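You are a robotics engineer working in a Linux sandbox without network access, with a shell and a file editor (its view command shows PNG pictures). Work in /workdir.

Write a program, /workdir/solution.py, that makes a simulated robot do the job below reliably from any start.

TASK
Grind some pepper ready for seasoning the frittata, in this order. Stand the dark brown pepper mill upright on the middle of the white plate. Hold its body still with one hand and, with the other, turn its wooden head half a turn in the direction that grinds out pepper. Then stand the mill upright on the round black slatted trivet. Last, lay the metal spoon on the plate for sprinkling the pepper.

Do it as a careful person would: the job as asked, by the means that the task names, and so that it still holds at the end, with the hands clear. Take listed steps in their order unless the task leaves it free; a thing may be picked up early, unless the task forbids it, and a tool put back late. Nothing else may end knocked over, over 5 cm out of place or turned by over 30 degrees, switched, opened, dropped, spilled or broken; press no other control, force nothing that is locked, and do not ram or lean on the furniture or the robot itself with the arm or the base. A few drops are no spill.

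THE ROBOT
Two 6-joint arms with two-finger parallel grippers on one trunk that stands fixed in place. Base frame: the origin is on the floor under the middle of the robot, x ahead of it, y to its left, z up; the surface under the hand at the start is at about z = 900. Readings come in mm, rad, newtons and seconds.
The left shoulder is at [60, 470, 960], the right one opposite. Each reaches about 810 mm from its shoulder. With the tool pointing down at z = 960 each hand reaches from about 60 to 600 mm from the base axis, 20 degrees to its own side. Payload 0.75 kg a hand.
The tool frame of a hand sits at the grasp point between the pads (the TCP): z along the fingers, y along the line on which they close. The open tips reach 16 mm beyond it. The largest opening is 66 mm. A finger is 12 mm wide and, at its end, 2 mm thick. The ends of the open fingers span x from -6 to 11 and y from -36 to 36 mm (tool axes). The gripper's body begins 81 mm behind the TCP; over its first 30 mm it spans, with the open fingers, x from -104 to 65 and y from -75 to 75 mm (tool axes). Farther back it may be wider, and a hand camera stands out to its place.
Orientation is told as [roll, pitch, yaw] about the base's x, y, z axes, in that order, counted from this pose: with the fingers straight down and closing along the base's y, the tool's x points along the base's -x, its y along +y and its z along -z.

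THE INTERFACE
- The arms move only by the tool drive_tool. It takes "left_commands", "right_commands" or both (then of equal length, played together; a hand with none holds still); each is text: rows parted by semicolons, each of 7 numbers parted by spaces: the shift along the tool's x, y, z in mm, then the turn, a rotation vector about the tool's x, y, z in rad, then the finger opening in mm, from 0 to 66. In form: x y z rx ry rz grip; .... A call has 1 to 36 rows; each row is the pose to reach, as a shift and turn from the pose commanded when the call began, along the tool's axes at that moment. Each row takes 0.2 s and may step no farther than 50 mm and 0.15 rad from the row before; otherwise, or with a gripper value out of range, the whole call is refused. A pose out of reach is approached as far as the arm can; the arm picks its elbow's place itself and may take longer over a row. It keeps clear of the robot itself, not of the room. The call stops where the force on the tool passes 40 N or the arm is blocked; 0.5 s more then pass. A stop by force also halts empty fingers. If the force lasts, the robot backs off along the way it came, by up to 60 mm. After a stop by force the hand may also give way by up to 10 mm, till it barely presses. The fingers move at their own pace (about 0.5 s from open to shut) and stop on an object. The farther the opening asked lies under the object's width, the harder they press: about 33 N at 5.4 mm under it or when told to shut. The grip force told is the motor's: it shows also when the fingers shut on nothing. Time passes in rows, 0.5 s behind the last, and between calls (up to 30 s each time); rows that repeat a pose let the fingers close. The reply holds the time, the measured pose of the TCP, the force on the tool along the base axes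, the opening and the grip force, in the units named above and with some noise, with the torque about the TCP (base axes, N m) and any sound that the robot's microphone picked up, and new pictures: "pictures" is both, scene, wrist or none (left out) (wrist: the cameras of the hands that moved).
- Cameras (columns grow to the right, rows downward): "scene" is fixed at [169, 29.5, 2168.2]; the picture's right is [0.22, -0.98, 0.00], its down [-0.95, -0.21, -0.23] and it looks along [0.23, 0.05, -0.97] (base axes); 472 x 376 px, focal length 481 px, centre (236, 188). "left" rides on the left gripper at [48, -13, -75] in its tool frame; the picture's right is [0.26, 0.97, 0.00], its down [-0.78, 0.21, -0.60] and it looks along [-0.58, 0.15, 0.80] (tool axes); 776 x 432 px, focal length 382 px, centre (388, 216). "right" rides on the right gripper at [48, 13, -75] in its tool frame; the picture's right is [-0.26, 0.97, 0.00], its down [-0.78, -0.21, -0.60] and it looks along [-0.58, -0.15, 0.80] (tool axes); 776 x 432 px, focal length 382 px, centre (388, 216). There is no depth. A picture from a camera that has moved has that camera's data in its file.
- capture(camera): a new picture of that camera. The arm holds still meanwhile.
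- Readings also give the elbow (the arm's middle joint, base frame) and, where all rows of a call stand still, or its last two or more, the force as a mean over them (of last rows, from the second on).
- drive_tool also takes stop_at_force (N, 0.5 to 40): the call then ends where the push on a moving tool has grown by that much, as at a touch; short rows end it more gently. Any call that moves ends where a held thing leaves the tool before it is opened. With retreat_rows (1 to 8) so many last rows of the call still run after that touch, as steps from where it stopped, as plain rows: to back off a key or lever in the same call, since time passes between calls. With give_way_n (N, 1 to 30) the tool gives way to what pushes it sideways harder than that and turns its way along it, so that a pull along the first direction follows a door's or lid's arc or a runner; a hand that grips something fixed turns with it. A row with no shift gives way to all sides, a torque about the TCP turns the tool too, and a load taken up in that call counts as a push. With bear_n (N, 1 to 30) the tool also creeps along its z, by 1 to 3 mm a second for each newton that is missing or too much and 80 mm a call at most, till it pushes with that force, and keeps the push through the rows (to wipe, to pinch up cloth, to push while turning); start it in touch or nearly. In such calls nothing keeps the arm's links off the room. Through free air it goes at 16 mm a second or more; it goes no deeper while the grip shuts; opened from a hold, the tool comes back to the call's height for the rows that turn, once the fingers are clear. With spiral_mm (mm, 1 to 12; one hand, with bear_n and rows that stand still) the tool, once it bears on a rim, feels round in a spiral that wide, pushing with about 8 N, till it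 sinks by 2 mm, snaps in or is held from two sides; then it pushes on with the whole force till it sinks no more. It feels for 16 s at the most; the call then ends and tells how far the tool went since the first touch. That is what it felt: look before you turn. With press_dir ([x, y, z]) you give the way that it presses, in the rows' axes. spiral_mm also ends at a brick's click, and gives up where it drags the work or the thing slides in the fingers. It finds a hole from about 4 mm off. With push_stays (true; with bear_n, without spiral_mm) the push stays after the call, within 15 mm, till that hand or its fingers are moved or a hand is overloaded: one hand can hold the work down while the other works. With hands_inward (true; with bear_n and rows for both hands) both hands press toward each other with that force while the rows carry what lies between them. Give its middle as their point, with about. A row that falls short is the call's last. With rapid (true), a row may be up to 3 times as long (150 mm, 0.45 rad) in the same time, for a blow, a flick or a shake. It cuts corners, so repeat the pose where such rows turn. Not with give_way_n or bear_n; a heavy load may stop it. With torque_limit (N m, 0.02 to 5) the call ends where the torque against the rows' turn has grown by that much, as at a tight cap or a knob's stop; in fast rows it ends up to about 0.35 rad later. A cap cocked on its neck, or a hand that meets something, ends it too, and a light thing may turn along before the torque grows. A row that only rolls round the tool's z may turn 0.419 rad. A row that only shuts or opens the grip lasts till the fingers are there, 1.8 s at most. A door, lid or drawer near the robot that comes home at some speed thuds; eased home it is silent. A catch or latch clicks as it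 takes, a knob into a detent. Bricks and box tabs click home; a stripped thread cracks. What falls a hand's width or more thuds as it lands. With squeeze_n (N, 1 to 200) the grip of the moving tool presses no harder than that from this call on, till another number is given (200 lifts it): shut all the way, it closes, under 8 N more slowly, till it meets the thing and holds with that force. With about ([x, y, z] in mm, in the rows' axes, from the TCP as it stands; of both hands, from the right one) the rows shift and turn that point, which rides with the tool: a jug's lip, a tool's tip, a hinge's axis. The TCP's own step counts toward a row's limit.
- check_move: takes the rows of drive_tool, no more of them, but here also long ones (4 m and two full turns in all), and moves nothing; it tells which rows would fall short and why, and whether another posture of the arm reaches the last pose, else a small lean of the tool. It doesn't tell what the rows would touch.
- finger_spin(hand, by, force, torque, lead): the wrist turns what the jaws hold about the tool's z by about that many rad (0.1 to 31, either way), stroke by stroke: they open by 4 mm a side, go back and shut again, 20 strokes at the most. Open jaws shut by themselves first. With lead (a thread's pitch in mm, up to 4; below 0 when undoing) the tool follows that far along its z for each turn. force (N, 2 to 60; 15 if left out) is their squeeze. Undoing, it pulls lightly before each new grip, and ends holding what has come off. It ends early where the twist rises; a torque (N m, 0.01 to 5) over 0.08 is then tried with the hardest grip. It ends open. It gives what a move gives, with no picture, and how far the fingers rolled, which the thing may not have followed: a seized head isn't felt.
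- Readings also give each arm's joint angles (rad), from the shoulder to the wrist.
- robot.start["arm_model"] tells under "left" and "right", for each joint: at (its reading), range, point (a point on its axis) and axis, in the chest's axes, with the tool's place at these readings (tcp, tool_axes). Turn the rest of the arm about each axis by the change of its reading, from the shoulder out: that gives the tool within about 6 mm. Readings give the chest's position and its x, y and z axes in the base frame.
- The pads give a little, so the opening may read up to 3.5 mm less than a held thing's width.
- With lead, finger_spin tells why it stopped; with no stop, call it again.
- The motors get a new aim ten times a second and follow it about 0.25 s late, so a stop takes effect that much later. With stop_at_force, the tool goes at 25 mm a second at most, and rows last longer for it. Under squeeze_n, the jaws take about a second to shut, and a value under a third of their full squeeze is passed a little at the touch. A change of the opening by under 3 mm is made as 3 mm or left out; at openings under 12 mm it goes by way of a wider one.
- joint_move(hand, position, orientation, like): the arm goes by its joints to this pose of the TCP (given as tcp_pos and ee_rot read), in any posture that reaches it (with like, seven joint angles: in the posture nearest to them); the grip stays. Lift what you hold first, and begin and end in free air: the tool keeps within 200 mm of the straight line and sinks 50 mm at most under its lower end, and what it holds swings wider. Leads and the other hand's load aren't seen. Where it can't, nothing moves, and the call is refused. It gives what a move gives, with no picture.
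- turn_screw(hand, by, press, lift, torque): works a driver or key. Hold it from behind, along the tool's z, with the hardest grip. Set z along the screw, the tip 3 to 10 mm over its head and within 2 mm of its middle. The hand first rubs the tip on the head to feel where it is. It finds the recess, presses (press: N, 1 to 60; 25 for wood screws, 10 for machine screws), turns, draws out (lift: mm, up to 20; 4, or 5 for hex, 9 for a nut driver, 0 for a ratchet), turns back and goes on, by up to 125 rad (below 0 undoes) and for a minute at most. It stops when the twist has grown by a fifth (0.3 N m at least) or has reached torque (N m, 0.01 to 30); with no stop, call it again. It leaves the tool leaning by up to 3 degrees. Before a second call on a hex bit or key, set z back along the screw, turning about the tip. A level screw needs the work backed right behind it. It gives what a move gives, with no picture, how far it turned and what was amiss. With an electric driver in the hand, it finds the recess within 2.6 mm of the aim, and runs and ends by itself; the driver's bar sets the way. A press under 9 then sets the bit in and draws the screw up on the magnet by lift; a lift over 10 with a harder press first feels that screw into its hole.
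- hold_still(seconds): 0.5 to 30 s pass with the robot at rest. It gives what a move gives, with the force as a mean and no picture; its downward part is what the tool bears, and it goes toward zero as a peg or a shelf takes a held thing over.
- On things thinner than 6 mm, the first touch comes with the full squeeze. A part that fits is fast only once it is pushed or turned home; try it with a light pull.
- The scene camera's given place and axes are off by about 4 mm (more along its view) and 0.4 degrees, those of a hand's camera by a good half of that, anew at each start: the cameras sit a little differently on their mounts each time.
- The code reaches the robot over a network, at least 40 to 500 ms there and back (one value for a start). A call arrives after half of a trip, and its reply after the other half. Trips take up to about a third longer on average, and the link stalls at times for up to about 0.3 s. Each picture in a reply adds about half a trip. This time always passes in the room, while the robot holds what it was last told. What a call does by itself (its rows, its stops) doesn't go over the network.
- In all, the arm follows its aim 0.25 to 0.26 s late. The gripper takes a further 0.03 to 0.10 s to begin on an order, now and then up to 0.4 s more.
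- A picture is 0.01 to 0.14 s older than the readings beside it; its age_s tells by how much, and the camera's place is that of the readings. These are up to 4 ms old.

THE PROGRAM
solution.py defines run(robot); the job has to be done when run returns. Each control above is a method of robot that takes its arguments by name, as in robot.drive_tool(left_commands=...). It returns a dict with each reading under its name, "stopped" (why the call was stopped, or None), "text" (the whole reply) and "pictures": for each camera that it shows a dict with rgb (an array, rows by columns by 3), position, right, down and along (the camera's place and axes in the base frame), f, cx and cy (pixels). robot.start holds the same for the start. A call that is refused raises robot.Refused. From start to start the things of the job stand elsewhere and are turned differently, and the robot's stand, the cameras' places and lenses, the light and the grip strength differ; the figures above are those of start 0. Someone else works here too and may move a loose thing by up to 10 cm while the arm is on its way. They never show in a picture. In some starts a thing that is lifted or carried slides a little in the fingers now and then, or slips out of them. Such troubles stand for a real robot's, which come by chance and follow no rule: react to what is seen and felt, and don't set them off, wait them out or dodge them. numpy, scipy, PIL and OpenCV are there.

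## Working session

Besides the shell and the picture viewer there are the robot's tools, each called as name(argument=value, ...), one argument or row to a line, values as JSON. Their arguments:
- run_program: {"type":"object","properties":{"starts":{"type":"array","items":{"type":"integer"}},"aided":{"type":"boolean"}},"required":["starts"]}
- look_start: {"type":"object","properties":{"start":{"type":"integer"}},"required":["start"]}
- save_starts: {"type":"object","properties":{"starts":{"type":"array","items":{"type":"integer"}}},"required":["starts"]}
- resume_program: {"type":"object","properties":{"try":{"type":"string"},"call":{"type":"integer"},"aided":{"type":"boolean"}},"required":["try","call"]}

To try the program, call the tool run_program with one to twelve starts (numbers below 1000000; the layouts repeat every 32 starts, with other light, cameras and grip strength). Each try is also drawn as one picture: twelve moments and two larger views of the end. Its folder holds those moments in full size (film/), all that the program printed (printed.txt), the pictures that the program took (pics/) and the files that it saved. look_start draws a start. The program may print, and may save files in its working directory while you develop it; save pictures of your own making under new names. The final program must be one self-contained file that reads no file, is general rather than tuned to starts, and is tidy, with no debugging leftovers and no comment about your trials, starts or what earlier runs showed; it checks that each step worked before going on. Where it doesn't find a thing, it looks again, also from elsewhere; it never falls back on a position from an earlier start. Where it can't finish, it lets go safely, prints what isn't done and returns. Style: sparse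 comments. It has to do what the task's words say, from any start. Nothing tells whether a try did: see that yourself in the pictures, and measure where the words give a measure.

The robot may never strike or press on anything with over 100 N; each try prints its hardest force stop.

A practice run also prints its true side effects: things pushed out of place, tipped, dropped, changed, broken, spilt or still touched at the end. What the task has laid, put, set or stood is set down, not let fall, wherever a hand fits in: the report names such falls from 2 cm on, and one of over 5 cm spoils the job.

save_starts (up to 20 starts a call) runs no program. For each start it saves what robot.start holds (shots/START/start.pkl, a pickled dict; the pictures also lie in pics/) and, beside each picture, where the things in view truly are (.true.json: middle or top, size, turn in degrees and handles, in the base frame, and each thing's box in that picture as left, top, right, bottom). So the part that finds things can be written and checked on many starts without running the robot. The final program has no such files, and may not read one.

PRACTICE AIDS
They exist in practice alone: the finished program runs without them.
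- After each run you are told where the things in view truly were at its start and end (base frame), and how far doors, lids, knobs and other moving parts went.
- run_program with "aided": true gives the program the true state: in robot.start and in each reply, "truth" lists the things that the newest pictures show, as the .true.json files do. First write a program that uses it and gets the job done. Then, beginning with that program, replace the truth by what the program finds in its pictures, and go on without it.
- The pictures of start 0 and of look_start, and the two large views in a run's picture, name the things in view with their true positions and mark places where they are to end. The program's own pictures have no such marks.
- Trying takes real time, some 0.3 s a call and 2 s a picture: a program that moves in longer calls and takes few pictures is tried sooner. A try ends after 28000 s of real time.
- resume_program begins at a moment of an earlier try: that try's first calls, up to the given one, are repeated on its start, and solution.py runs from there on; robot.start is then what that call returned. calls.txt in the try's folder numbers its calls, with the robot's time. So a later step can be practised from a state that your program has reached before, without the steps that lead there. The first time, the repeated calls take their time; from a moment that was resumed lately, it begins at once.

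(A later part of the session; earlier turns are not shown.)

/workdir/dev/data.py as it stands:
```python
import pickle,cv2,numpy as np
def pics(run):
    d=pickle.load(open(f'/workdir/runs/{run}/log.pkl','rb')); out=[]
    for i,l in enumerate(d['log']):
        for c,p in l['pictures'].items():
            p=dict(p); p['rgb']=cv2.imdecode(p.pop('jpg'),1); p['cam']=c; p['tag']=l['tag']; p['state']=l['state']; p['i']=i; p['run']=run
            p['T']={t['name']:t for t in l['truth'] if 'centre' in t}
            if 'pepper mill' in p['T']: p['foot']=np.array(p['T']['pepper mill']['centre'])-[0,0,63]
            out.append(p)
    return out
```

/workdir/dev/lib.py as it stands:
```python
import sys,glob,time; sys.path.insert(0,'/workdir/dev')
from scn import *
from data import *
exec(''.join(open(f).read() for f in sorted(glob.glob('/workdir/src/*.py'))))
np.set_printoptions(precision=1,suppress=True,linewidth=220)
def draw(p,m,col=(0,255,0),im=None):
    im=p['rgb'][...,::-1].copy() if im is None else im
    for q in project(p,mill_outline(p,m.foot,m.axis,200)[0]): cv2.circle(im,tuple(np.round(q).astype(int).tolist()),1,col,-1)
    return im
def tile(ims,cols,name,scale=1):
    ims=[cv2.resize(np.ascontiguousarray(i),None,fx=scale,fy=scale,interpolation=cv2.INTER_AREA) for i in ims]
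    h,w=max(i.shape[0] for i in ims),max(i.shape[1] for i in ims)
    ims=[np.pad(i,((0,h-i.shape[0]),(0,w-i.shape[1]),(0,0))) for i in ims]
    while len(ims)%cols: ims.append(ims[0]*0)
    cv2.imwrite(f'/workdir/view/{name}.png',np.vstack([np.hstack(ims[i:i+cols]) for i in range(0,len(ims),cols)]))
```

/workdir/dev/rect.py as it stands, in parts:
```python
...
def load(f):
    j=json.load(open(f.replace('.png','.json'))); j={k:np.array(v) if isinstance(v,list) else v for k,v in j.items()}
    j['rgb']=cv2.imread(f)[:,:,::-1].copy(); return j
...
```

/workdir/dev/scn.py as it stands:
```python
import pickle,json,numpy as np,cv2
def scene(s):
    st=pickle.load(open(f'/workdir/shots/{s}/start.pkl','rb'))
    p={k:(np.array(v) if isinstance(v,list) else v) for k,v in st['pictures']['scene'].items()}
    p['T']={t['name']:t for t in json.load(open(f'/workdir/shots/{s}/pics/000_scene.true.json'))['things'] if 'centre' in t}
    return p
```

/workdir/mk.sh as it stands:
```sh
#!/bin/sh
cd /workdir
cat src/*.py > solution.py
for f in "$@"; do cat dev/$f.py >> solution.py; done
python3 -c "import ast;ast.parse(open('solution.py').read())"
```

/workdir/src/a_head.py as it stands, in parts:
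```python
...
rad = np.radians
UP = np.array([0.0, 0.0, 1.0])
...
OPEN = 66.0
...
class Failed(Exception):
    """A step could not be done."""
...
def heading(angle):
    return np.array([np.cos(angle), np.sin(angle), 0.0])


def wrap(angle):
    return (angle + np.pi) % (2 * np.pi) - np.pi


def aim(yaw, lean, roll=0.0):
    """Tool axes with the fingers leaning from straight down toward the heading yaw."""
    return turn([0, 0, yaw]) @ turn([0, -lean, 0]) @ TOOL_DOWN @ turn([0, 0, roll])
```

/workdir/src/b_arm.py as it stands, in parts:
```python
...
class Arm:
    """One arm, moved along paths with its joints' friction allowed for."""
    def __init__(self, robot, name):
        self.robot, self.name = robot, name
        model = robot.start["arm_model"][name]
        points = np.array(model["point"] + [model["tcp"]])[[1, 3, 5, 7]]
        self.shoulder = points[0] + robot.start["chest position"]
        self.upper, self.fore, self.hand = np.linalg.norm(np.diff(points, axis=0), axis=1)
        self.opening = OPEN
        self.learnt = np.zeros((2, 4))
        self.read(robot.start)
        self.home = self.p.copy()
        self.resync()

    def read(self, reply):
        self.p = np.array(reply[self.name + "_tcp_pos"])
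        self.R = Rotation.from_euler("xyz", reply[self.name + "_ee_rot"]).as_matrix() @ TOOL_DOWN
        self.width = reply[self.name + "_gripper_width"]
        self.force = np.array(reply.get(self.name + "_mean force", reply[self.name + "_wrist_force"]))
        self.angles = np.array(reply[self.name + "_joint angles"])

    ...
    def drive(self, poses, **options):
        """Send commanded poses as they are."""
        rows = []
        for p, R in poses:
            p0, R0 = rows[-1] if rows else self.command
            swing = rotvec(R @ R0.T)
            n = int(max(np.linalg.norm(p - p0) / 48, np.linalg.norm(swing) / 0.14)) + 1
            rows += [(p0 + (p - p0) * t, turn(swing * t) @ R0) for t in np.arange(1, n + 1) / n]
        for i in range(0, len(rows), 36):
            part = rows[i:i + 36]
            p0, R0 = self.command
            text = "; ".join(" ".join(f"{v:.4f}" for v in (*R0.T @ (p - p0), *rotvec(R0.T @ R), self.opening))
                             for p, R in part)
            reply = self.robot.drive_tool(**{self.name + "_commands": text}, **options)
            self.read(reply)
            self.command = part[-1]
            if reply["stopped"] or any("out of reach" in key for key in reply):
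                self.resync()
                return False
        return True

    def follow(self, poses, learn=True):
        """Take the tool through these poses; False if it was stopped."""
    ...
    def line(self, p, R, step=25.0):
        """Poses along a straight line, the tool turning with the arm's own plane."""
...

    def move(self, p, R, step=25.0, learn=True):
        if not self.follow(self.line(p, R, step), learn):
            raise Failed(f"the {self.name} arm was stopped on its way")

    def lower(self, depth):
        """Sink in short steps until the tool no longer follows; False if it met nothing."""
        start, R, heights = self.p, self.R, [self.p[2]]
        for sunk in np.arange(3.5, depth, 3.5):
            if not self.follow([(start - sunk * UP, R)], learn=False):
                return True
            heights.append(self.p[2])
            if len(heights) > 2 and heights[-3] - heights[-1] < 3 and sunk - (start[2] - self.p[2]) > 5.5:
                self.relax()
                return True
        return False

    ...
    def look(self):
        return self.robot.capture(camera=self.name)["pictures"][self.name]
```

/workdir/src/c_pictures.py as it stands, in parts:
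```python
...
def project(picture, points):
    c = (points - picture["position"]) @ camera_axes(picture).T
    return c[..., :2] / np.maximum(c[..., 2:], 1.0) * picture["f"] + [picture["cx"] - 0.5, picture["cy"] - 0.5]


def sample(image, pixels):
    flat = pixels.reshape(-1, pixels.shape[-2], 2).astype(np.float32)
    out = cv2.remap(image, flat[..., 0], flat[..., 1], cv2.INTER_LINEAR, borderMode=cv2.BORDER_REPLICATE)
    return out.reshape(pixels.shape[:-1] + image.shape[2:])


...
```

```bash
cd /workdir && wc -l src/*.py && cat runs/011_start0/trace.txt | cut -c1-220 | head -50; echo; grep -v "scene 0.[34]" runs/011_start9/trace.txt | cut -c1-200 | sed -n '28,150p'
```

```text
   50 src/a_head.py
  173 src/b_arm.py
   70 src/c_pictures.py
   96 src/d_flat.py
  128 src/e_mill.py
  285 src/f_job.py
  802 total
[3]    TRUE pepper mill [592.0, 68.0, 1001.0] tilt 0 yaw -90.0
[3]    TRUE dinner plate [356.0, 43.0, 912.0] tilt 0 yaw 77.0
[3]    TRUE pepper mill head [592.0, 68.0, 1090.0] now 0.0
[3]    TRUE spoon [346.0, -273.0, 909.0] tilt 0 yaw 67.0
[3]    TRUE trivet [425.0, 410.0, 909.0] tilt 0 yaw 134.0
[3] see_plate 0.85 [355.7  30.6 924. ] 0
[3] see_mill scene 0.80 foot [592.5  55.2 936.4] d [ 0.6  3.2 -1.6] axis [-0.2  0.3]
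[3] see_mill scene 0.36 foot [698.4  17.7 958.7] d [  0.9 -25.5  -7.3] axis [-54.3  17.7]
[4] move left [ 474.2  147.3 1053.8] err [ 0.4 -3.   0.5] [-0.1 -0.5 -0.3] lean 55 st 0.69 w 65.9 F [-8.  7. -2.]
[5]    TRUE pepper mill nut [592.0, 68.0, 1122.0] now 0.0
[5] see_mill wrist 0.65 foot [596.6  68.9 941.8] d [ 4.1 13.8  5.4] axis [-1.3  1. ]
[6] move left [ 555.2   99.9 1046.2] err [0.6 1.2 0.5] [0.3 0.3 0.1] lean 64 st 0.78 w 65.9 F [-12.   8.  -1.]
[7] see_mill wrist 0.76 foot [593.8  71.5 941.5] d [-2.8  2.5 -0.3] axis [-1.2  0.7]
[8] move left [ 592.1   72.5 1021.5] err [-0.6  1.6 -2.9] [0.3 0.4 0.4] lean 63 st 0.84 w 65.9 F [-14.  11.  -2.]
[9] see_mill wrist 0.74 foot [594.1  71.4 942.6] d [ 0.4 -0.   1.1] axis [-1.6  0.9]
[10] move left [ 591.9   72.7 1022.5] err [-0.1 -0.6 -0.2] [ 0.3  0.1 -0.2] lean 64 st 0.84 w 65.9 F [ 1. -0. -6.]
[11] see_mill wrist 0.77 foot [594.2  71.2 942.7] d [ 0.  -0.2  0.2] axis [-1.8  0.9]
[12] grip left (0,) w 39.1 [ 591.8   71.7 1024.2]
[14] see_mill wrist 0.70 foot [594.6  71.3 942.7] d [ 0.7  0.6 -0.7] axis [-1.8  1. ]
[14] feel_grasp waist [0.6 0.8 0.3] lean 61.8 side -0.0
[15] move left [ 591.6   72.  1037.3] err [ 0.3 -0.7 -8.1] [0.5 0.9 0.1] lean 64 st 0.85 w 39.1 F [  1.  -0. -11.]
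[16] move left [ 562.    68.8 1053.4] err [ 0.3  1.  -5.6] [0.2 0.3 0.3] lean 64 st 0.82 w 39.1 F [ 17. -13.  -2.]
[17] move left [ 359.6   46.8 1053.4] err [-0.1  2.   1.9] [-0.4 -0.2  0.2] lean 64 st 0.64 w 39.1 F [  9. -12.  -3.]
[18]    TRUE pepper mill [359.0, 46.0, 1033.0] tilt 0 yaw -108.0
[18]    TRUE pepper mill head [359.0, 46.0, 1122.0] now 0.0
[18]    TRUE pepper mill nut [359.0, 46.0, 1153.0] now 0.0
[18] see_mill wrist 0.58 foot [361.   49.4 974.8] d [-1.4  2.6  0.1] axis [-0.9  0.7]
[18] feel_grasp waist [ 1.   1.1 -0.8] lean 63.1 side -0.1
[19] see_plate 0.71 [355.7  30.3 924. ] 0
[19] see_mill scene 0.70 foot [360.6  33.5 966.5] d [5.  2.9 0. ] axis [-0.8  0.9]
[20] move left [ 355.3   42.5 1006.8] err [ 1.4 -1.  -0.1] [-0.1 -0.1 -0.2] lean 65 st 0.60 w 39.1 F [ 0. -1.  5.]
[27] lower left True [356.9  39.4 991.8] F [-1. -0. -2.] z [1055.3, 1055.3, 1006.7, 1003.2, 1000.0, 996.0, 992.6, 992.0, 991.8, 991.8]
[28] grip left (66.0,) w 65.9 [356.9  39.2 992.7]
[29] move left [ 313.   103.5 1039.6] err [ 1.2 -0.8  3.6] [-0.4 -0.6 -0.2] lean 66 st 0.51 w 65.9 F [  7. -11.  -2.]
[30] NOTE left hand out of reach, approached as far as the arm can row 1 (row 1: the arm can't take that pose from this posture; short by 7.0 mm and 0.035 rad)
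[31] FAILED the left arm was stopped on its way
[31] Traceback (most recent call last):
  File "solution.py", line 850, in run
    try: _run(robot)
         ~~~~^^^^^^^
  File "solution.py", line 800, in run
    job.grind()
    ~~~~~~~~~^^
  File "solution.py", line 833, in g
    r=f(*a,**k); t=fmt(r,*a,**k)
  File "solution.py", line 718, in grind
    self.stand_mill("plate")
    ~~~~~~~~~~~~~~~^^^^^^^^^
  File "solution.py", line 675, in stand_mill
    self.carry_mill(arm, mill, name)

[18]    TRUE pepper mill nut [385.0, 148.0, 1152.0] now 0.0
[18] see_mill wrist 0.76 foot [383.6 143.4 969.5] d [-0.3 -0.2  0.1] axis [1.1 4.6]
[18] feel_grasp waist [-1.2  1.2 -1.4] lean 60.2 side 0.1
[19] see_plate 0.73 [380.3 149.1 924. ] 0
[19] see_mill scene 0.59 foot [378.4 150.9 966.5] d [-1.4  1.3  0. ] axis [ 0.6 -1. ]
[20] move left [ 388.   145.4 1002.2] err [ 0.4 -0.4 -0.1] [0.2 0.1 0.1] lean 62 st 0.52 w 39.1 F [ 2. -1.  6.]
[28] lower left True [390.1 143.3 986.4] F [-2.  5. -5.] z [1047.6, 1002.1, 998.0, 993.9, 991.9, 987.5, 986.6, 986.4, 986.3, 986.4]
[29] grip left (66.0,) w 65.9 [390.5 143.2 986.8]
[30] move left [ 336.3  196.5 1036. ] err [ 0.2 -0.9  3.6] [-0.6 -0.3 -0.3] lean 63 st 0.44 w 65.9 F [ 10. -10.  -1.]
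[31] move left [ 277.5  252.1 1062.3] err [-0.1  0.4  4.3] [-0.2 -0.4 -0.3] lean 40 st 0.52 w 65.9 F [  0.  -3. -10.]
[32]    TRUE pepper mill [390.0, 142.0, 969.0] tilt 0 yaw -105.0
[32]    TRUE pepper mill head [390.0, 142.0, 1058.0] now 0.0
[32]    TRUE pepper mill nut [390.0, 142.0, 1090.0] now 0.0
[32] see_mill wrist 0.70 foot [393.1 142.6 904.8] d [12.8 -6.4 -1.2] axis [2.8 1.3]
[33] see_plate 0.93 [379.8 149.7 924. ] 0
[33] see_mill scene 0.61 foot [384.6 142.4 904.2] d [-0.2  0.5 -1.8] axis [ 0.1 -0.2]
[34] move left [ 297.1  230.7 1108. ] err [0.4 0.3 1.6] [-0.5 -0.3 -0.3] lean 20 st 0.71 w 65.9 F [-7.  9. -9.]
[35] see_mill wrist 0.65 foot [397.  142.3 903.6] d [12.3 -0.1 -0.5] axis [0.5 1.6]
[36] move right [ 314.3    9.9 1021.5] err [-1.4 -0.4  0.1] [-0.1  0.1  0.1] lean 55 st 0.69 w 65.9 F [ -5. -13.  -1.]
[37] see_mill wrist 0.71 foot [405.6 138.9 895.5] d [21.  -3.5 -8.7] axis [ 1.5 -1.9]
[38] move right [380.8  89.4 986. ] err [ 1.8  0.4 -1.3] [ 0.1 -0.   0.3] lean 79 st 0.75 w 65.9 F [ -7. -13.   3.]
[39] see_mill wrist 0.73 foot [409.8 138.5 901.3] d [ 4.2 -0.3  5.8] axis [ 1.7 -0.9]
[40] move right [385.2  90.7 992.7] err [-0.9  0.3 -3.2] [-0.3  0.4  0.4] lean 78 st 0.76 w 65.9 F [-1. -2. -9.]
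[41] see_mill wrist 0.73 foot [405.6 138.4 902.1] d [-4.2 -0.1  0.8] axis [ 2.7 -0.6]
[42] move right [409.4 137.6 982. ] err [-1.1  0.8 -1.1] [ 0.2 -0.1  0.1] lean 77 st 0.84 w 65.9 F [ -9. -18.   1.]
[43] see_mill wrist 0.64 foot [404.2 139.3 904.9] d [-1.5  0.9  2.8] axis [ 2.3 -1. ]
[44] grip right (0,) w 36.3 [408.1 138.7 980.4]
[46]    TRUE pepper mill [391.0, 141.0, 969.0] tilt 0 yaw -105.0
[46]    TRUE pepper mill head [392.0, 141.0, 1058.0] now 0.0
[46]    TRUE pepper mill nut [392.0, 141.0, 1090.0] now 0.0
[46] see_mill wrist 0.57 foot [397.5 141.8 904.9] d [ 0.5 -0.5  1.3] axis [0.6 2. ]
[47] move left [ 399.5  148.9 1107.8] err [ 0.3 -0.6 -0.8] [ 0.1 -0.1 -0.5] lean 2 st 0.96 w 65.9 F [-19.  17. -15.]
[48]    TRUE pepper mill head [391.0, 141.0, 1058.0] now 0.0
[48]    TRUE pepper mill nut [392.0, 142.0, 1090.0] now 0.0
[48] see_mill wrist 0.70 foot [392.2 139.  909.2] d [-5.3 -2.8  4.2] axis [0.3 0.7]
[49] move left [ 393.2  141.4 1112.1] err [ 0.  -0.9 -0.2] [-0.  -0.1 -0.1] lean 1 st 0.97 w 65.9 F [-19.  20. -17.]
[50] see_mill wrist 0.72 foot [393.2 141.6 908.9] d [ 1.   2.5 -0.3] axis [-0.3 -0.1]
[51] move left [ 392.5  141.2 1061.9] err [2.1 0.3 0.6] [-0.3 -0.2  0.1] lean 0 st 0.92 w 65.9 F [ 19. -18.  10.]
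[52]    TRUE pepper mill head [391.0, 142.0, 1058.0] now 0.0
[52]    TRUE pepper mill nut [391.0, 142.0, 1090.0] now 0.0
[52] see_mill wrist 0.60 foot [389.8 141.5 908. ] d [-3.4 -0.1 -0.9] axis [ 0.6 -0.1]
[53] move left [ 391.5  141.3 1061. ] err [ 0.6 -0.1  0.4] [-0.1 -0.2  0. ] lean 1 st 0.92 w 65.9 F [-13.  14. -10.]
[54] see_mill wrist 0.57 foot [390.  141.9 908. ] d [0.2 0.4 0. ] axis [0.6 0. ]
[55] grip left (0,) w 50.6 [ 392.   141.1 1061.2]
[59] grip left (66.0,) w 65.5 [ 392.4  141.  1061.5]
[61] move left [ 391.5  142.  1061. ] err [ 1.8  0.  -0.2] [-0.1 -0.1  0.1] lean 1 st 0.92 w 65.5 F [-14.  14.  -9.]
[62]    TRUE pepper mill [391.0, 141.0, 969.0] tilt 1 yaw -105.0
[62]    TRUE pepper mill head [391.0, 142.0, 1059.0] now 90.8
[62]    TRUE pepper mill nut [392.0, 142.0, 1090.0] now 0.0
[62] see_mill wrist 0.60 foot [389.4 141.8 907.9] d [-0.6 -0.1 -0. ] axis [0.8 0. ]
[63] grip left (0,) w 50.4 [ 393.8  141.2 1061.1]
[67] grip left (66.0,) w 65.9 [ 393.4  139.6 1061.3]
[68] move left [ 394.5  140.  1121.2] err [ 0.2 -0.  -1. ] [ 0.2 -0.  -0.2] lean 1 st 0.98 w 65.9 F [-21.  20. -18.]
[69] move left [ 300.5  469.9 1157.9] err [-1.7  0.7  0.2] [-0.1  0.3 -0.3] lean 0 st 0.77 w 65.9 F [10. -1.  7.]
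[70] grip right (66.0,) w 65.9 [407.8 138.3 981.1]
[71] move right [ 366.6   66.6 1019.3] err [ 0.1 -1.7 -2.1] [-0.3  0.2 -0.2] lean 77 st 0.72 w 65.9 F [ 8. 16. -3.]
[71] grind turned 182.4
[72]    TRUE pepper mill [390.0, 140.0, 969.0] tilt 0 yaw -105.0
[72]    TRUE pepper mill head [390.0, 140.0, 1058.0] now 182.0
[72]    TRUE pepper mill nut [390.0, 140.0, 1090.0] now 0.0
[72] see_trivet 0.74 [295.1 398.6 918. ] 5
[72] see_mill scene 0.60 foot [384.4 140.5 904.2] d [ 0.5 -0.7 -1.8] axis [ 0.1 -0.2]
[73] move right [ 300.6 -469.6 1158.3] err [-1.2  1.4  1.3] [-0.1 -0.5 -0.2] lean 0 st 0.77 w 65.9 F [ -9.   0. -11.]
[74] move left [ 279.2  247.4 1021.6] err [-0.2  0.8  1. ] [-0.   0.  -0.3] lean 55 st 0.38 w 65.9 F [0. 1. 8.]
[75] see_mill wrist 0.71 foot [396.2 136.9 905.9] d [11.8 -3.6  1.7] axis [0.7 4.4]
[76] move left [ 361.5  177.5 1009.3] err [ 0.6 -1.  -0.3] [-0.  -0.  -0.3] lean 65 st 0.45 w 65.9 F [-10.   8.   0.]
[77] see_mill wrist 0.70 foot [389.8 135.1 907.5] d [-6.4 -1.8  1.6] axis [1.2 4.5]
[78] move left [ 356.3  176.1 1011.2] err [-0.3 -1.3 -3.3] [ 0.2  0.3 -0.2] lean 64 st 0.45 w 65.9 F [11. -9. -4.]
[79] see_mill wrist 0.68 foot [389.7 136.4 907.5] d [-0.1  1.3  0. ] axis [1.6 3.8]
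[80] move left [392.  141.6 987.3] err [-2.2 -1.9  1. ] [-0.2 -0.  -0.3] lean 63 st 0.51 w 65.9 F [-8. 10.  1.]
[81] see_mill wrist 0.81 foot [390.6 135.6 907.9] d [ 0.9 -0.7  0.4] axis [0.4 4.5]
[82] move left [391.  142.  987.7] err [-0.5 -1.7  0.2] [0.1 0.1 0.1] lean 65 st 0.51 w 65.9 F [ 3. -1.  8.]
[83] see_mill wrist 0.78 foot [390.8 135.6 908.2] d [ 0.2 -0.   0.3] axis [0.3 4.7]
[84] grip left (0,) w 38.6 [389.9 139.4 987.7]
[86]    TRUE pepper mill [389.0, 138.0, 969.0] tilt 0 yaw -106.0
[86]    TRUE pepper mill head [389.0, 138.0, 1058.0] now 182.0
[86]    TRUE pepper mill nut [388.0, 138.0, 1090.0] now 0.0
[86] see_mill wrist 0.73 foot [388.9 134.9 907.5] d [-0.6  1.9 -0.5] axis [0.5 4.3]
[86] feel_grasp waist [ 1.   1.2 -1.1] lean 62.3 side 0.2
[87] move left [ 389.8  139.1 1001.8] err [-1.1 -0.2 -3.9] [ 0.5  0.4 -0.3] lean 65 st 0.52 w 38.6 F [ -1.   0. -14.]
[88] move left [ 381.7  168.8 1040.3] err [-2.5 -1.2 -3.3] [ 0.2  0.1 -0.5] lean 65 st 0.51 w 38.6 F [ 12. -11.  -4.]
[89] move left [ 301.4  401.8 1040.3] err [-0.   0.6 -0.8] [ 0.1  0.4 -0.2] lean 65 st 0.29 w 38.6 F [12. -4.  2.]
[90]    TRUE pepper mill [300.0, 403.0, 1022.0] tilt 0 yaw -77.0
[90]    TRUE pepper mill head [299.0, 402.0, 1111.0] now 182.0
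[90]    TRUE pepper mill nut [299.0, 402.0, 1142.0] now 0.0
[90] see_mill wrist 0.82 foot [303.9 397.8 960.1] d [ 1.4 -0.2  0.8] axis [-1.9  4.3]
[90] feel_grasp waist [-0.1  1.4 -0.5] lean 61.9 side 0.2
[91]    TRUE pepper mill [300.0, 403.0, 1021.0] tilt 0 yaw -77.0
[91]    TRUE pepper mill head [299.0, 402.0, 1110.0] now 182.0
[91] see_trivet 0.62 [295.5 398.9 918. ] 5
[91] see_mill scene 0.84 foot [294.3 402.  956. ] d [-0.8  3.4  0. ] axis [-0.4  0.5]
[92] move left [ 301.7  398.6 1015.5] err [ 0.2 -0.4  0.1] [-0.1 -0.3 -0.3] lean 65 st 0.26 w 38.6 F [-5.  1.  8.]
[100] lower left True [302.1 395.5 998.7] F [ 9. -5. -6.] z [1039.5, 1015.6, 1011.6, 1008.2, 1004.1, 1001.9, 999.2, 998.5, 998.4, 998.7]
[101] grip left (66.0,) w 65.5 [302.  395.3 999. ]
[102] move left [ 227.3  418.4 1045.6] err [-0.8 -0.9  0.7] [-0.2 -0.4 -0.5] lean 19 st 0.49 w 65.5 F [ -7.   3. -10.]
[103] move left [ 211.1  424.4 1159.4] err [ 1.3 -2.5 -0.6] [ 0.   0.  -0.5] lean 0 st 0.71 w 65.5 F [ -6.   3. -12.]
[104]    TRUE pepper mill [301.0, 395.0, 981.0] tilt 0 yaw -78.0
[104]    TRUE pepper mill head [301.0, 395.0, 1070.0] now 182.0
[104]    TRUE pepper mill nut [301.0, 395.0, 1102.0] now 0.0
[104] see_mill wrist 0.79 foot [304.1 402.3 922.3] d [8.6 3.4 4.3] axis [-0.9  0.2]
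[105] see_trivet 0.56 [295.3 398.7 918. ] 5
[105] see_mill scene 0.88 foot [295.  393.6 918.3] d [0.3 4.4 0.3] axis [-0.  -0.1]
[105] see_mill scene 0.57 foot [265.1 492.6 923.5] d [  8.  -16.3 -22.5] axis [ 17.1 -53.8]
[105] see_mill scene 0.54 foot [306.1 361.2 953.8] d [-6.3 23.6  7.8] axis [-18.8  54.1]
[106] move left [ 300.5  469.9 1157.9] err [ 0.5 -2.6  0.6] [ 0.1 -0.1 -0.7] lean 0 st 0.77 w 65.5 F [-10.  -0. -10.]
[107] see_plate 0.93 [379.8 149.7 924. ] 0
[107] see_spoon 0.76 [ 411.8 -180.7  908. ] 148
[108] move right [ 352.5 -143.6 1018. ] err [-0.8  0.8 -1. ] [0.  0.6 0.2] lean 42 st 0.80 w 65.9 F [ -6. -15.  -4.]
[109] see_spoon 0.31 [ 399.6 -189.3  908. ] 148
[110] move right [ 386.9 -181.4  958. ] err [ 0.6 -1.6 -3.1] [ 0.4  0.1 -0.2] lean 42 st 0.73 w 65.9 F [1. 3. 5.]
[111] see_spoon 0.13 [ 415.9 -197.5  908. ] 150
[112] move right [ 426.2 -203.6  932. ] err [ 0.3  0.7 -0.1] [ 0.3  0.1 -0.5] lean 42 st 0.72 w 31.9 F [1. 3. 5.]
[120] lower right True [ 426.3 -202.1  917.3] F [-0. -3. -3.] z [954.9, 931.9, 931.9, 928.5, 924.3, 921.6, 917.5, 917.4, 917.3, 917.3]
[122] grip right (0,) w 7.1 [ 426.3 -201.7  917.3]
[123]    TRUE spoon [415.0, -185.0, 909.0] tilt 8 yaw 151.0
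[124] STOPPED drive_tool stopped in row 6 (right hand): the held thing left the tool; the commanded pose is now the measured one
[125] FAILED the right arm was stopped on its way
[125] Traceback (most recent call last):
  File "solution.py", line 850, in run
    try: _run(robot)
         ~~~~^^^^^^^
  File "solution.py", line 802, in run
    job.lay_spoon()
```

View /workdir/runs/011_start3/film.png

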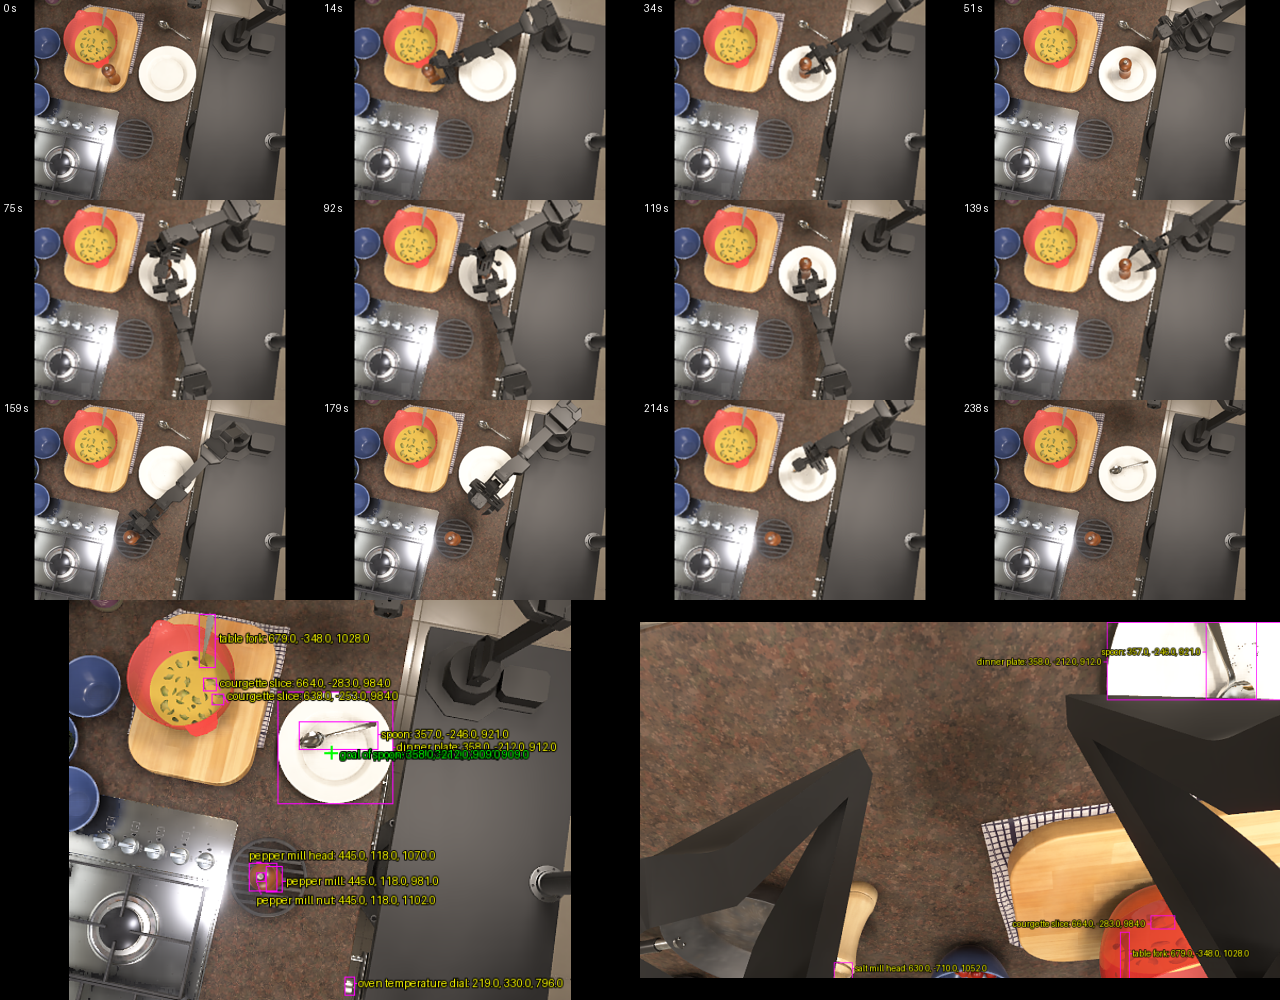

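```bash
cd /workdir && python3 - <<'E'
exec(open('/workdir/dev/lib.py').read())
d=pickle.load(open('runs/011_start0/log.pkl','rb'))
for i,l in enumerate(d['log']):
    if l['call']!='capture': print(i+1,l['call'],np.degrees(l['state']['left_joint angles']).round(0))
ims=[]
for r in ['011_start9','011_start3']:
    P=[p for p in pics(r) if p['cam']=='right']
    P=P[-5:] if r[-1]=='9' else P[-7:]
    ims+=[p['rgb'][::-1,::-1,::-1] for p in P]
tile(ims,3,'a',.8)
E
tail -22 runs/011_start3/trace.txt | cut -c1-200
```

```text
1 joint_move [  0. -19.   0.  91.  -0. 109.   0.]
2 joint_move [  0. -19.   0.  91.  -0. 109.   0.]
4 drive_tool [ 38.   3.   0. 104.  -1.  17.   0.]
6 drive_tool [37. 19.  0. 88. -0. 10.  0.]
8 drive_tool [37. 29.  0. 77. -2. 11.  2.]
10 drive_tool [37. 29.  0. 77.  0. 10. -1.]
12 drive_tool [37. 29.  0. 77.  1. 10. -1.]
13 drive_tool [37. 29.  0. 77.  2. 10. -2.]
15 drive_tool [37. 29.  0. 76.  2. 13. -2.]
16 drive_tool [39. 23.  0. 81. -1. 12.  1.]
17 drive_tool [ 55.   0.   0. 113.   0.   3.  -1.]
20 drive_tool [ 55.   6.   0. 117.  -2.  -8.   1.]
21 drive_tool [ 55.   6.   0. 118.  -3.  -9.   2.]
22 drive_tool [ 55.   6.   0. 118.  -1. -10.   1.]
23 drive_tool [ 55.   7.   0. 118.  -1. -10.   0.]
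24 drive_tool [ 55.   7.   0. 118.  -2. -11.   2.]
25 drive_tool [ 55.   7.   0. 118.  -2. -12.   2.]
26 drive_tool [ 55.   8.   0. 119.  -2. -12.   1.]
27 drive_tool [ 55.   8.   0. 119.  -3. -12.   2.]
28 drive_tool [ 55.   8.   0. 119.  -3. -13.   2.]
29 drive_tool [ 55. -11.   0. 130.  -8.  -6.   8.]
30 drive_tool [ 55. -13.   0. 130. -12.  -1.  11.]
31 joint_move [ 55. -13.   0. 130. -12.  -1.  12.]
[95] see_mill wrist 0.82 foot [444.3 129.3 927.4] d [-0.4 28.4  9.4] axis [ 0.7 -2.4]
[96] see_trivet 0.64 [444.7 101.2 918. ] 5
[96] see_mill scene 0.76 foot [440.3 103.9 918.3] d [ 3.1 -0.2  0.3] axis [0. 0.]
[97] see_plate 0.59 [ 353.7 -228.1  924. ] 0
[97] see_spoon 0.74 [ 360.8 -446.6  908. ] 340
[98] move right [ 295.  -422.6 1018. ] err [ 0.8 -0.4 -0.9] [ 0.3 -0.1  0.3] lean 12 st 0.54 w 66.0 F [12.  4.  3.]
[99] see_spoon 0.59 [ 375.1 -428.7  908. ] 340
[100] move right [ 361.  -423.6  958. ] err [0.6 0.7 3.8] [ 0.4 -0.4  0.1] lean 12 st 0.55 w 66.0 F [-13.  -1.  -3.]
[101] see_spoon 0.42 [ 371.3 -427.3  908. ] 338
[102] move right [ 360.2 -422.9  932. ] err [ 0.8 -0.4  3. ] [ 0.2 -0.2 -0. ] lean 12 st 0.52 w 32.0 F [ 2. -1.  8.]
[111] lower right True [ 362.3 -420.5  919.1] F [-6. -4.  3.] z [935.0, 935.0, 931.4, 928.8, 923.4, 919.2, 918.9, 918.7, 918.4, 919.1]
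[113] grip right (0,) w 0.0 [ 362.7 -419.8  919.3]
[114]    TRUE spoon [362.0, -427.0, 916.0] tilt 86 yaw -27.0
[115] move right [ 362.7 -419.8  969.3] err [ 0.1 -0.7  0.6] [-0.1  0.3 -0.1] lean 13 st 0.55 w 0.0 F [  2.  -0. -11.]
[116] move right [ 344.4 -235.7  969.3] err [-1.3 -1.6 -3. ] [-0.2  0.2  0. ] lean 12 st 0.64 w 0.0 F [-10.  -9.  -5.]
[117]    TRUE spoon [348.0, -245.0, 963.0] tilt 86 yaw 33.0
[118] move right [ 344.4 -235.7  944.3] err [ 0.7  0.4 -0.6] [-0.1  0.1  0.1] lean 12 st 0.62 w 0.0 F [2. 1. 7.]
[126] lower right True [ 346.4 -231.2  926.7] F [1. 0. 1.] z [966.3, 943.7, 939.3, 936.3, 932.3, 929.7, 928.8, 927.7, 926.3, 926.7]
[127] grip right (35,) w 35.0 [ 346.4 -231.2  926.9]
[128] move right [ 331.1 -243.9  991.1] err [1.4 1.6 2.5] [ 0.4 -0.3  0.1] lean 14 st 0.63 w 35.0 F [  1.   2. -10.]
[129]    TRUE spoon [357.0, -246.0, 921.0] tilt 6 yaw 25.0
[130] move right [ 300.4 -470.3 1158.6] err [ 2.1  1.  -1. ] [-0.   0.1  0.4] lean 0 st 0.77 w 66.0 F [-10.   0. -12.]
```

View /workdir/view/a.png

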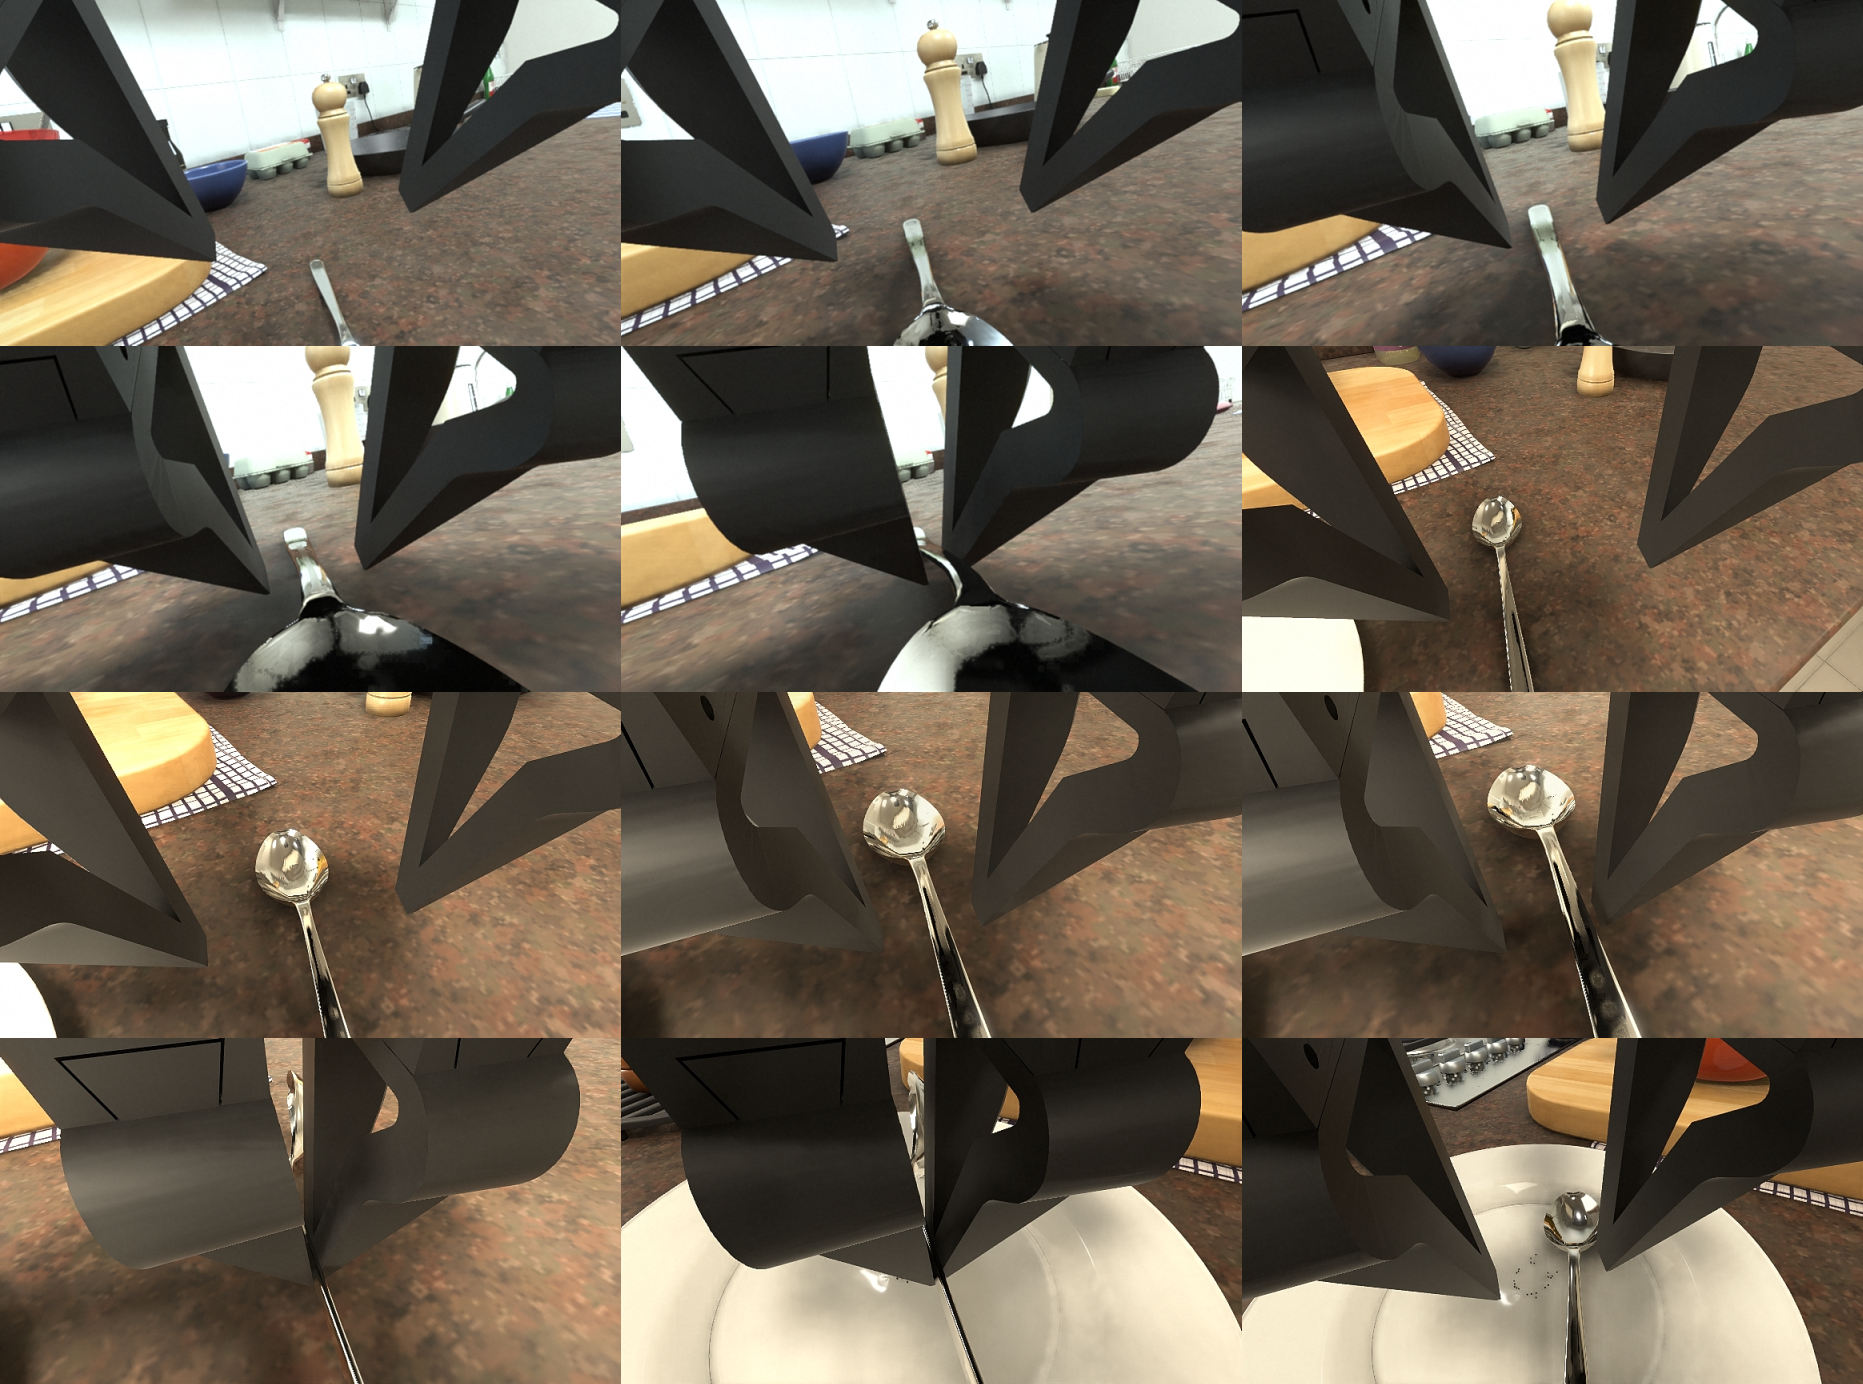

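```bash
cd /workdir
cat > dev/x_spoon.py <<'E'
def _run(robot):
    A=Arm(robot,'right'); s=[t for t in robot.start['truth'] if t['name']=='spoon'][0]
    c=np.array(s['centre']); y=rad(s['yaw']); side=y+np.pi/2
    if np.cos(side)<0: side+=np.pi
    for yaw,lean,back,up in [(side,0,40,150),(side,-15,0,120),(side,20,80,70),(side,40,90,40),(side,52,100,45),(y,0,70,130),(y,15,80,90),(y,35,110,70),(y,35,50,40),(y+np.pi,0,70,130),(y+np.pi,15,80,90),(y+np.pi,35,110,70),(y+np.pi,35,50,40)]:
        if abs(wrap(yaw-side))>1 and getattr(A,'ly',0)!=yaw: A.move(c+150*UP,aim(side,0))
        A.ly=yaw
        A.move(c-back*heading(yaw)+up*UP,aim(yaw,rad(lean))); A.look()
E
python3 - <<'E'
s=open('/workdir/src/b_arm.py').read()
old=s[s.index("    def move(self"):s.index("    def lower(self")]
new='''    def move(self, p, R, step=25.0):
        for _ in range(4):
            if self.follow(self.line(p, R, step)):
                return
            if self.stopped:
                raise Failed(f"the {self.name} arm stopped: {self.stopped}")
        if np.linalg.norm(p - self.p) > 10:
            raise Failed(f"the {self.name} arm cannot reach that far")

'''
s=s.replace(old,new)
s=s.replace('''            self.command = part[-1]
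            if reply["stopped"] or''','''            self.command, self.stopped = part[-1], reply["stopped"]
            if self.stopped or''')
s=s.replace("        self.opening = OPEN\n","        self.opening, self.stopped = OPEN, None\n")
s=s.replace('''            if not self.follow([(start - sunk * UP, R)], learn=False):
                return True
''','''            if not self.follow([(start - sunk * UP, R)], learn=False) and self.stopped:
                return True
''')
open('/workdir/src/b_arm.py','w').write(s)
E
./mk.sh hook x_spoon
```

```text
(no output)
```

run_program(
  starts=[1],
  aided=true,
)

```text
start 1: the program ran to its end; ended at 59 s after 31 calls; force stops 0; side effects: none; picture: runs/012_start1/film.png
truly, at the start (base frame, mm): pepper mill middle [592.0, 68.0, 1001.0], turned -90.0 degrees; dinner plate middle [357.0, 102.0, 912.0], turned 2.0 degrees; pepper mill head middle [592.0, 68.0, 1090.0], turned to 0.0 degrees (shut 0.0, open 360.0); trivet top [365.0, 407.0, 918.0], turned 40.0 degrees; spoon middle [418.0, -222.0, 909.0], turned -92.0 degrees; trivet middle [365.0, 407.0, 909.0], turned 40.0 degrees; salt mill head middle [630.0, -510.0, 1052.0], turned to 0.0 degrees (shut 0.0, open 360.0); oven temperature dial middle [219.0, 530.0, 796.0], turned to 0.0 degrees (shut 0.0, open 260.0); salt mill middle [630.0, -510.0, 963.0], turned -90.0 degrees; back left burner knob middle [598.0, 308.0, 917.0], turned to 0.0 degrees (shut 0.0, open 180.0)
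truly, at the end (base frame, mm): pepper mill middle [592.0, 68.0, 1001.0], turned -90.0 degrees; dinner plate middle [357.0, 102.0, 912.0], turned 2.0 degrees; pepper mill head middle [592.0, 68.0, 1090.0], turned to 0.0 degrees (shut 0.0, open 360.0); trivet top [365.0, 407.0, 918.0], turned 40.0 degrees; spoon middle [418.0, -222.0, 909.0], turned -92.0 degrees; trivet middle [365.0, 407.0, 909.0], turned 40.0 degrees; table fork middle [679.0, -148.0, 1028.0], turned 63.0 degrees; courgette slice middle [664.0, -83.0, 984.0], turned 156.0 degrees; checked tea towel middle [692.0, -129.0, 901.0], its own corners [[849.0, 22.0, 901.0], [810.0, -255.0, 901.0], [835.0, -231.0, 902.0], [853.0, 47.0, 904.0]], 50% lying open; salt mill middle [630.0, -510.0, 963.0], turned -90.0 degrees; courgette offcut middle [711.0, -139.0, 984.0], turned -10.0 degrees; salt mill head middle [630.0, -510.0, 1052.0], turned to 0.0 degrees (shut 0.0, open 360.0); wooden chopping board middle [688.0, -70.0, 920.0], turned -91.0 degrees; courgette slice middle [678.0, -49.0, 984.0], turned 138.0 degrees; courgette slice middle [736.0, -123.0, 984.0], turned 94.0 degrees; courgette slice middle [658.0, -15.0, 984.0], turned 151.0 degrees
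truly, parts that move: pepper mill head turns from 0 (shut) to 360 (open) degrees: 0 at the start, 0 to 0 on the way, 0 at the end; salt mill head turns from 0 (shut) to 360 (open) degrees: 0 at the start, 0 to 0 on the way, 0 at the end; oven temperature dial turns from 0 (shut) to 260 (open) degrees: 0 at the start, 0 to 0 on the way, 0 at the end; back left burner knob turns from 0 (shut) to 180 (open) degrees: 0 at the start, 0 to 0 on the way, 0 at the end; pepper mill nut turns from 0 (shut) to 180 (open) degrees: 0 at the start, 0 to 0 on the way, 0 at the end; top drawer unit drawer slides from 0 (shut) to 475 (open) mm: 0 at the start, 0 to 0 on the way, 0 at the end
```

```bash
cd /workdir && python3 - <<'E'
exec(open('/workdir/dev/lib.py').read())
P=pics('012_start1'); print(len(P))
c=np.array([418,-222,900.]); y=rad(-92)
def cut(p,mode):
    u,v=np.meshgrid(np.arange(-112,112,.25),np.arange(28,-28,-.25))
    if mode=='top': Q=c+u[...,None]*heading(y)+v[...,None]*heading(y+np.pi/2)+9*UP
    else: Q=c+u[...,None]*heading(y)+(v[...,None]+10)*UP
    im=sample(p['rgb'],project(p,Q))[...,::-1].copy()
    for k in range(-100,101,20): cv2.line(im,(int((k+112)*4),0),(int((k+112)*4),8),(0,255,0))
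    for k in range(-20,21,10): cv2.line(im,(0,int((28-k)*4)),(8,int((28-k)*4)),(0,255,0))
    return im
tile([cut(P[0],'top'),cut(P[1],'top'),cut(P[2],'side'),cut(P[3],'side'),cut(P[4],'side'),cut(P[5],'top'),cut(P[9],'top'),cut(P[6],'top')],2,'a')
tile([p['rgb'][::-1,::-1,::-1] for p in P[5:]],4,'b',.55)
E
```

```text
13
```

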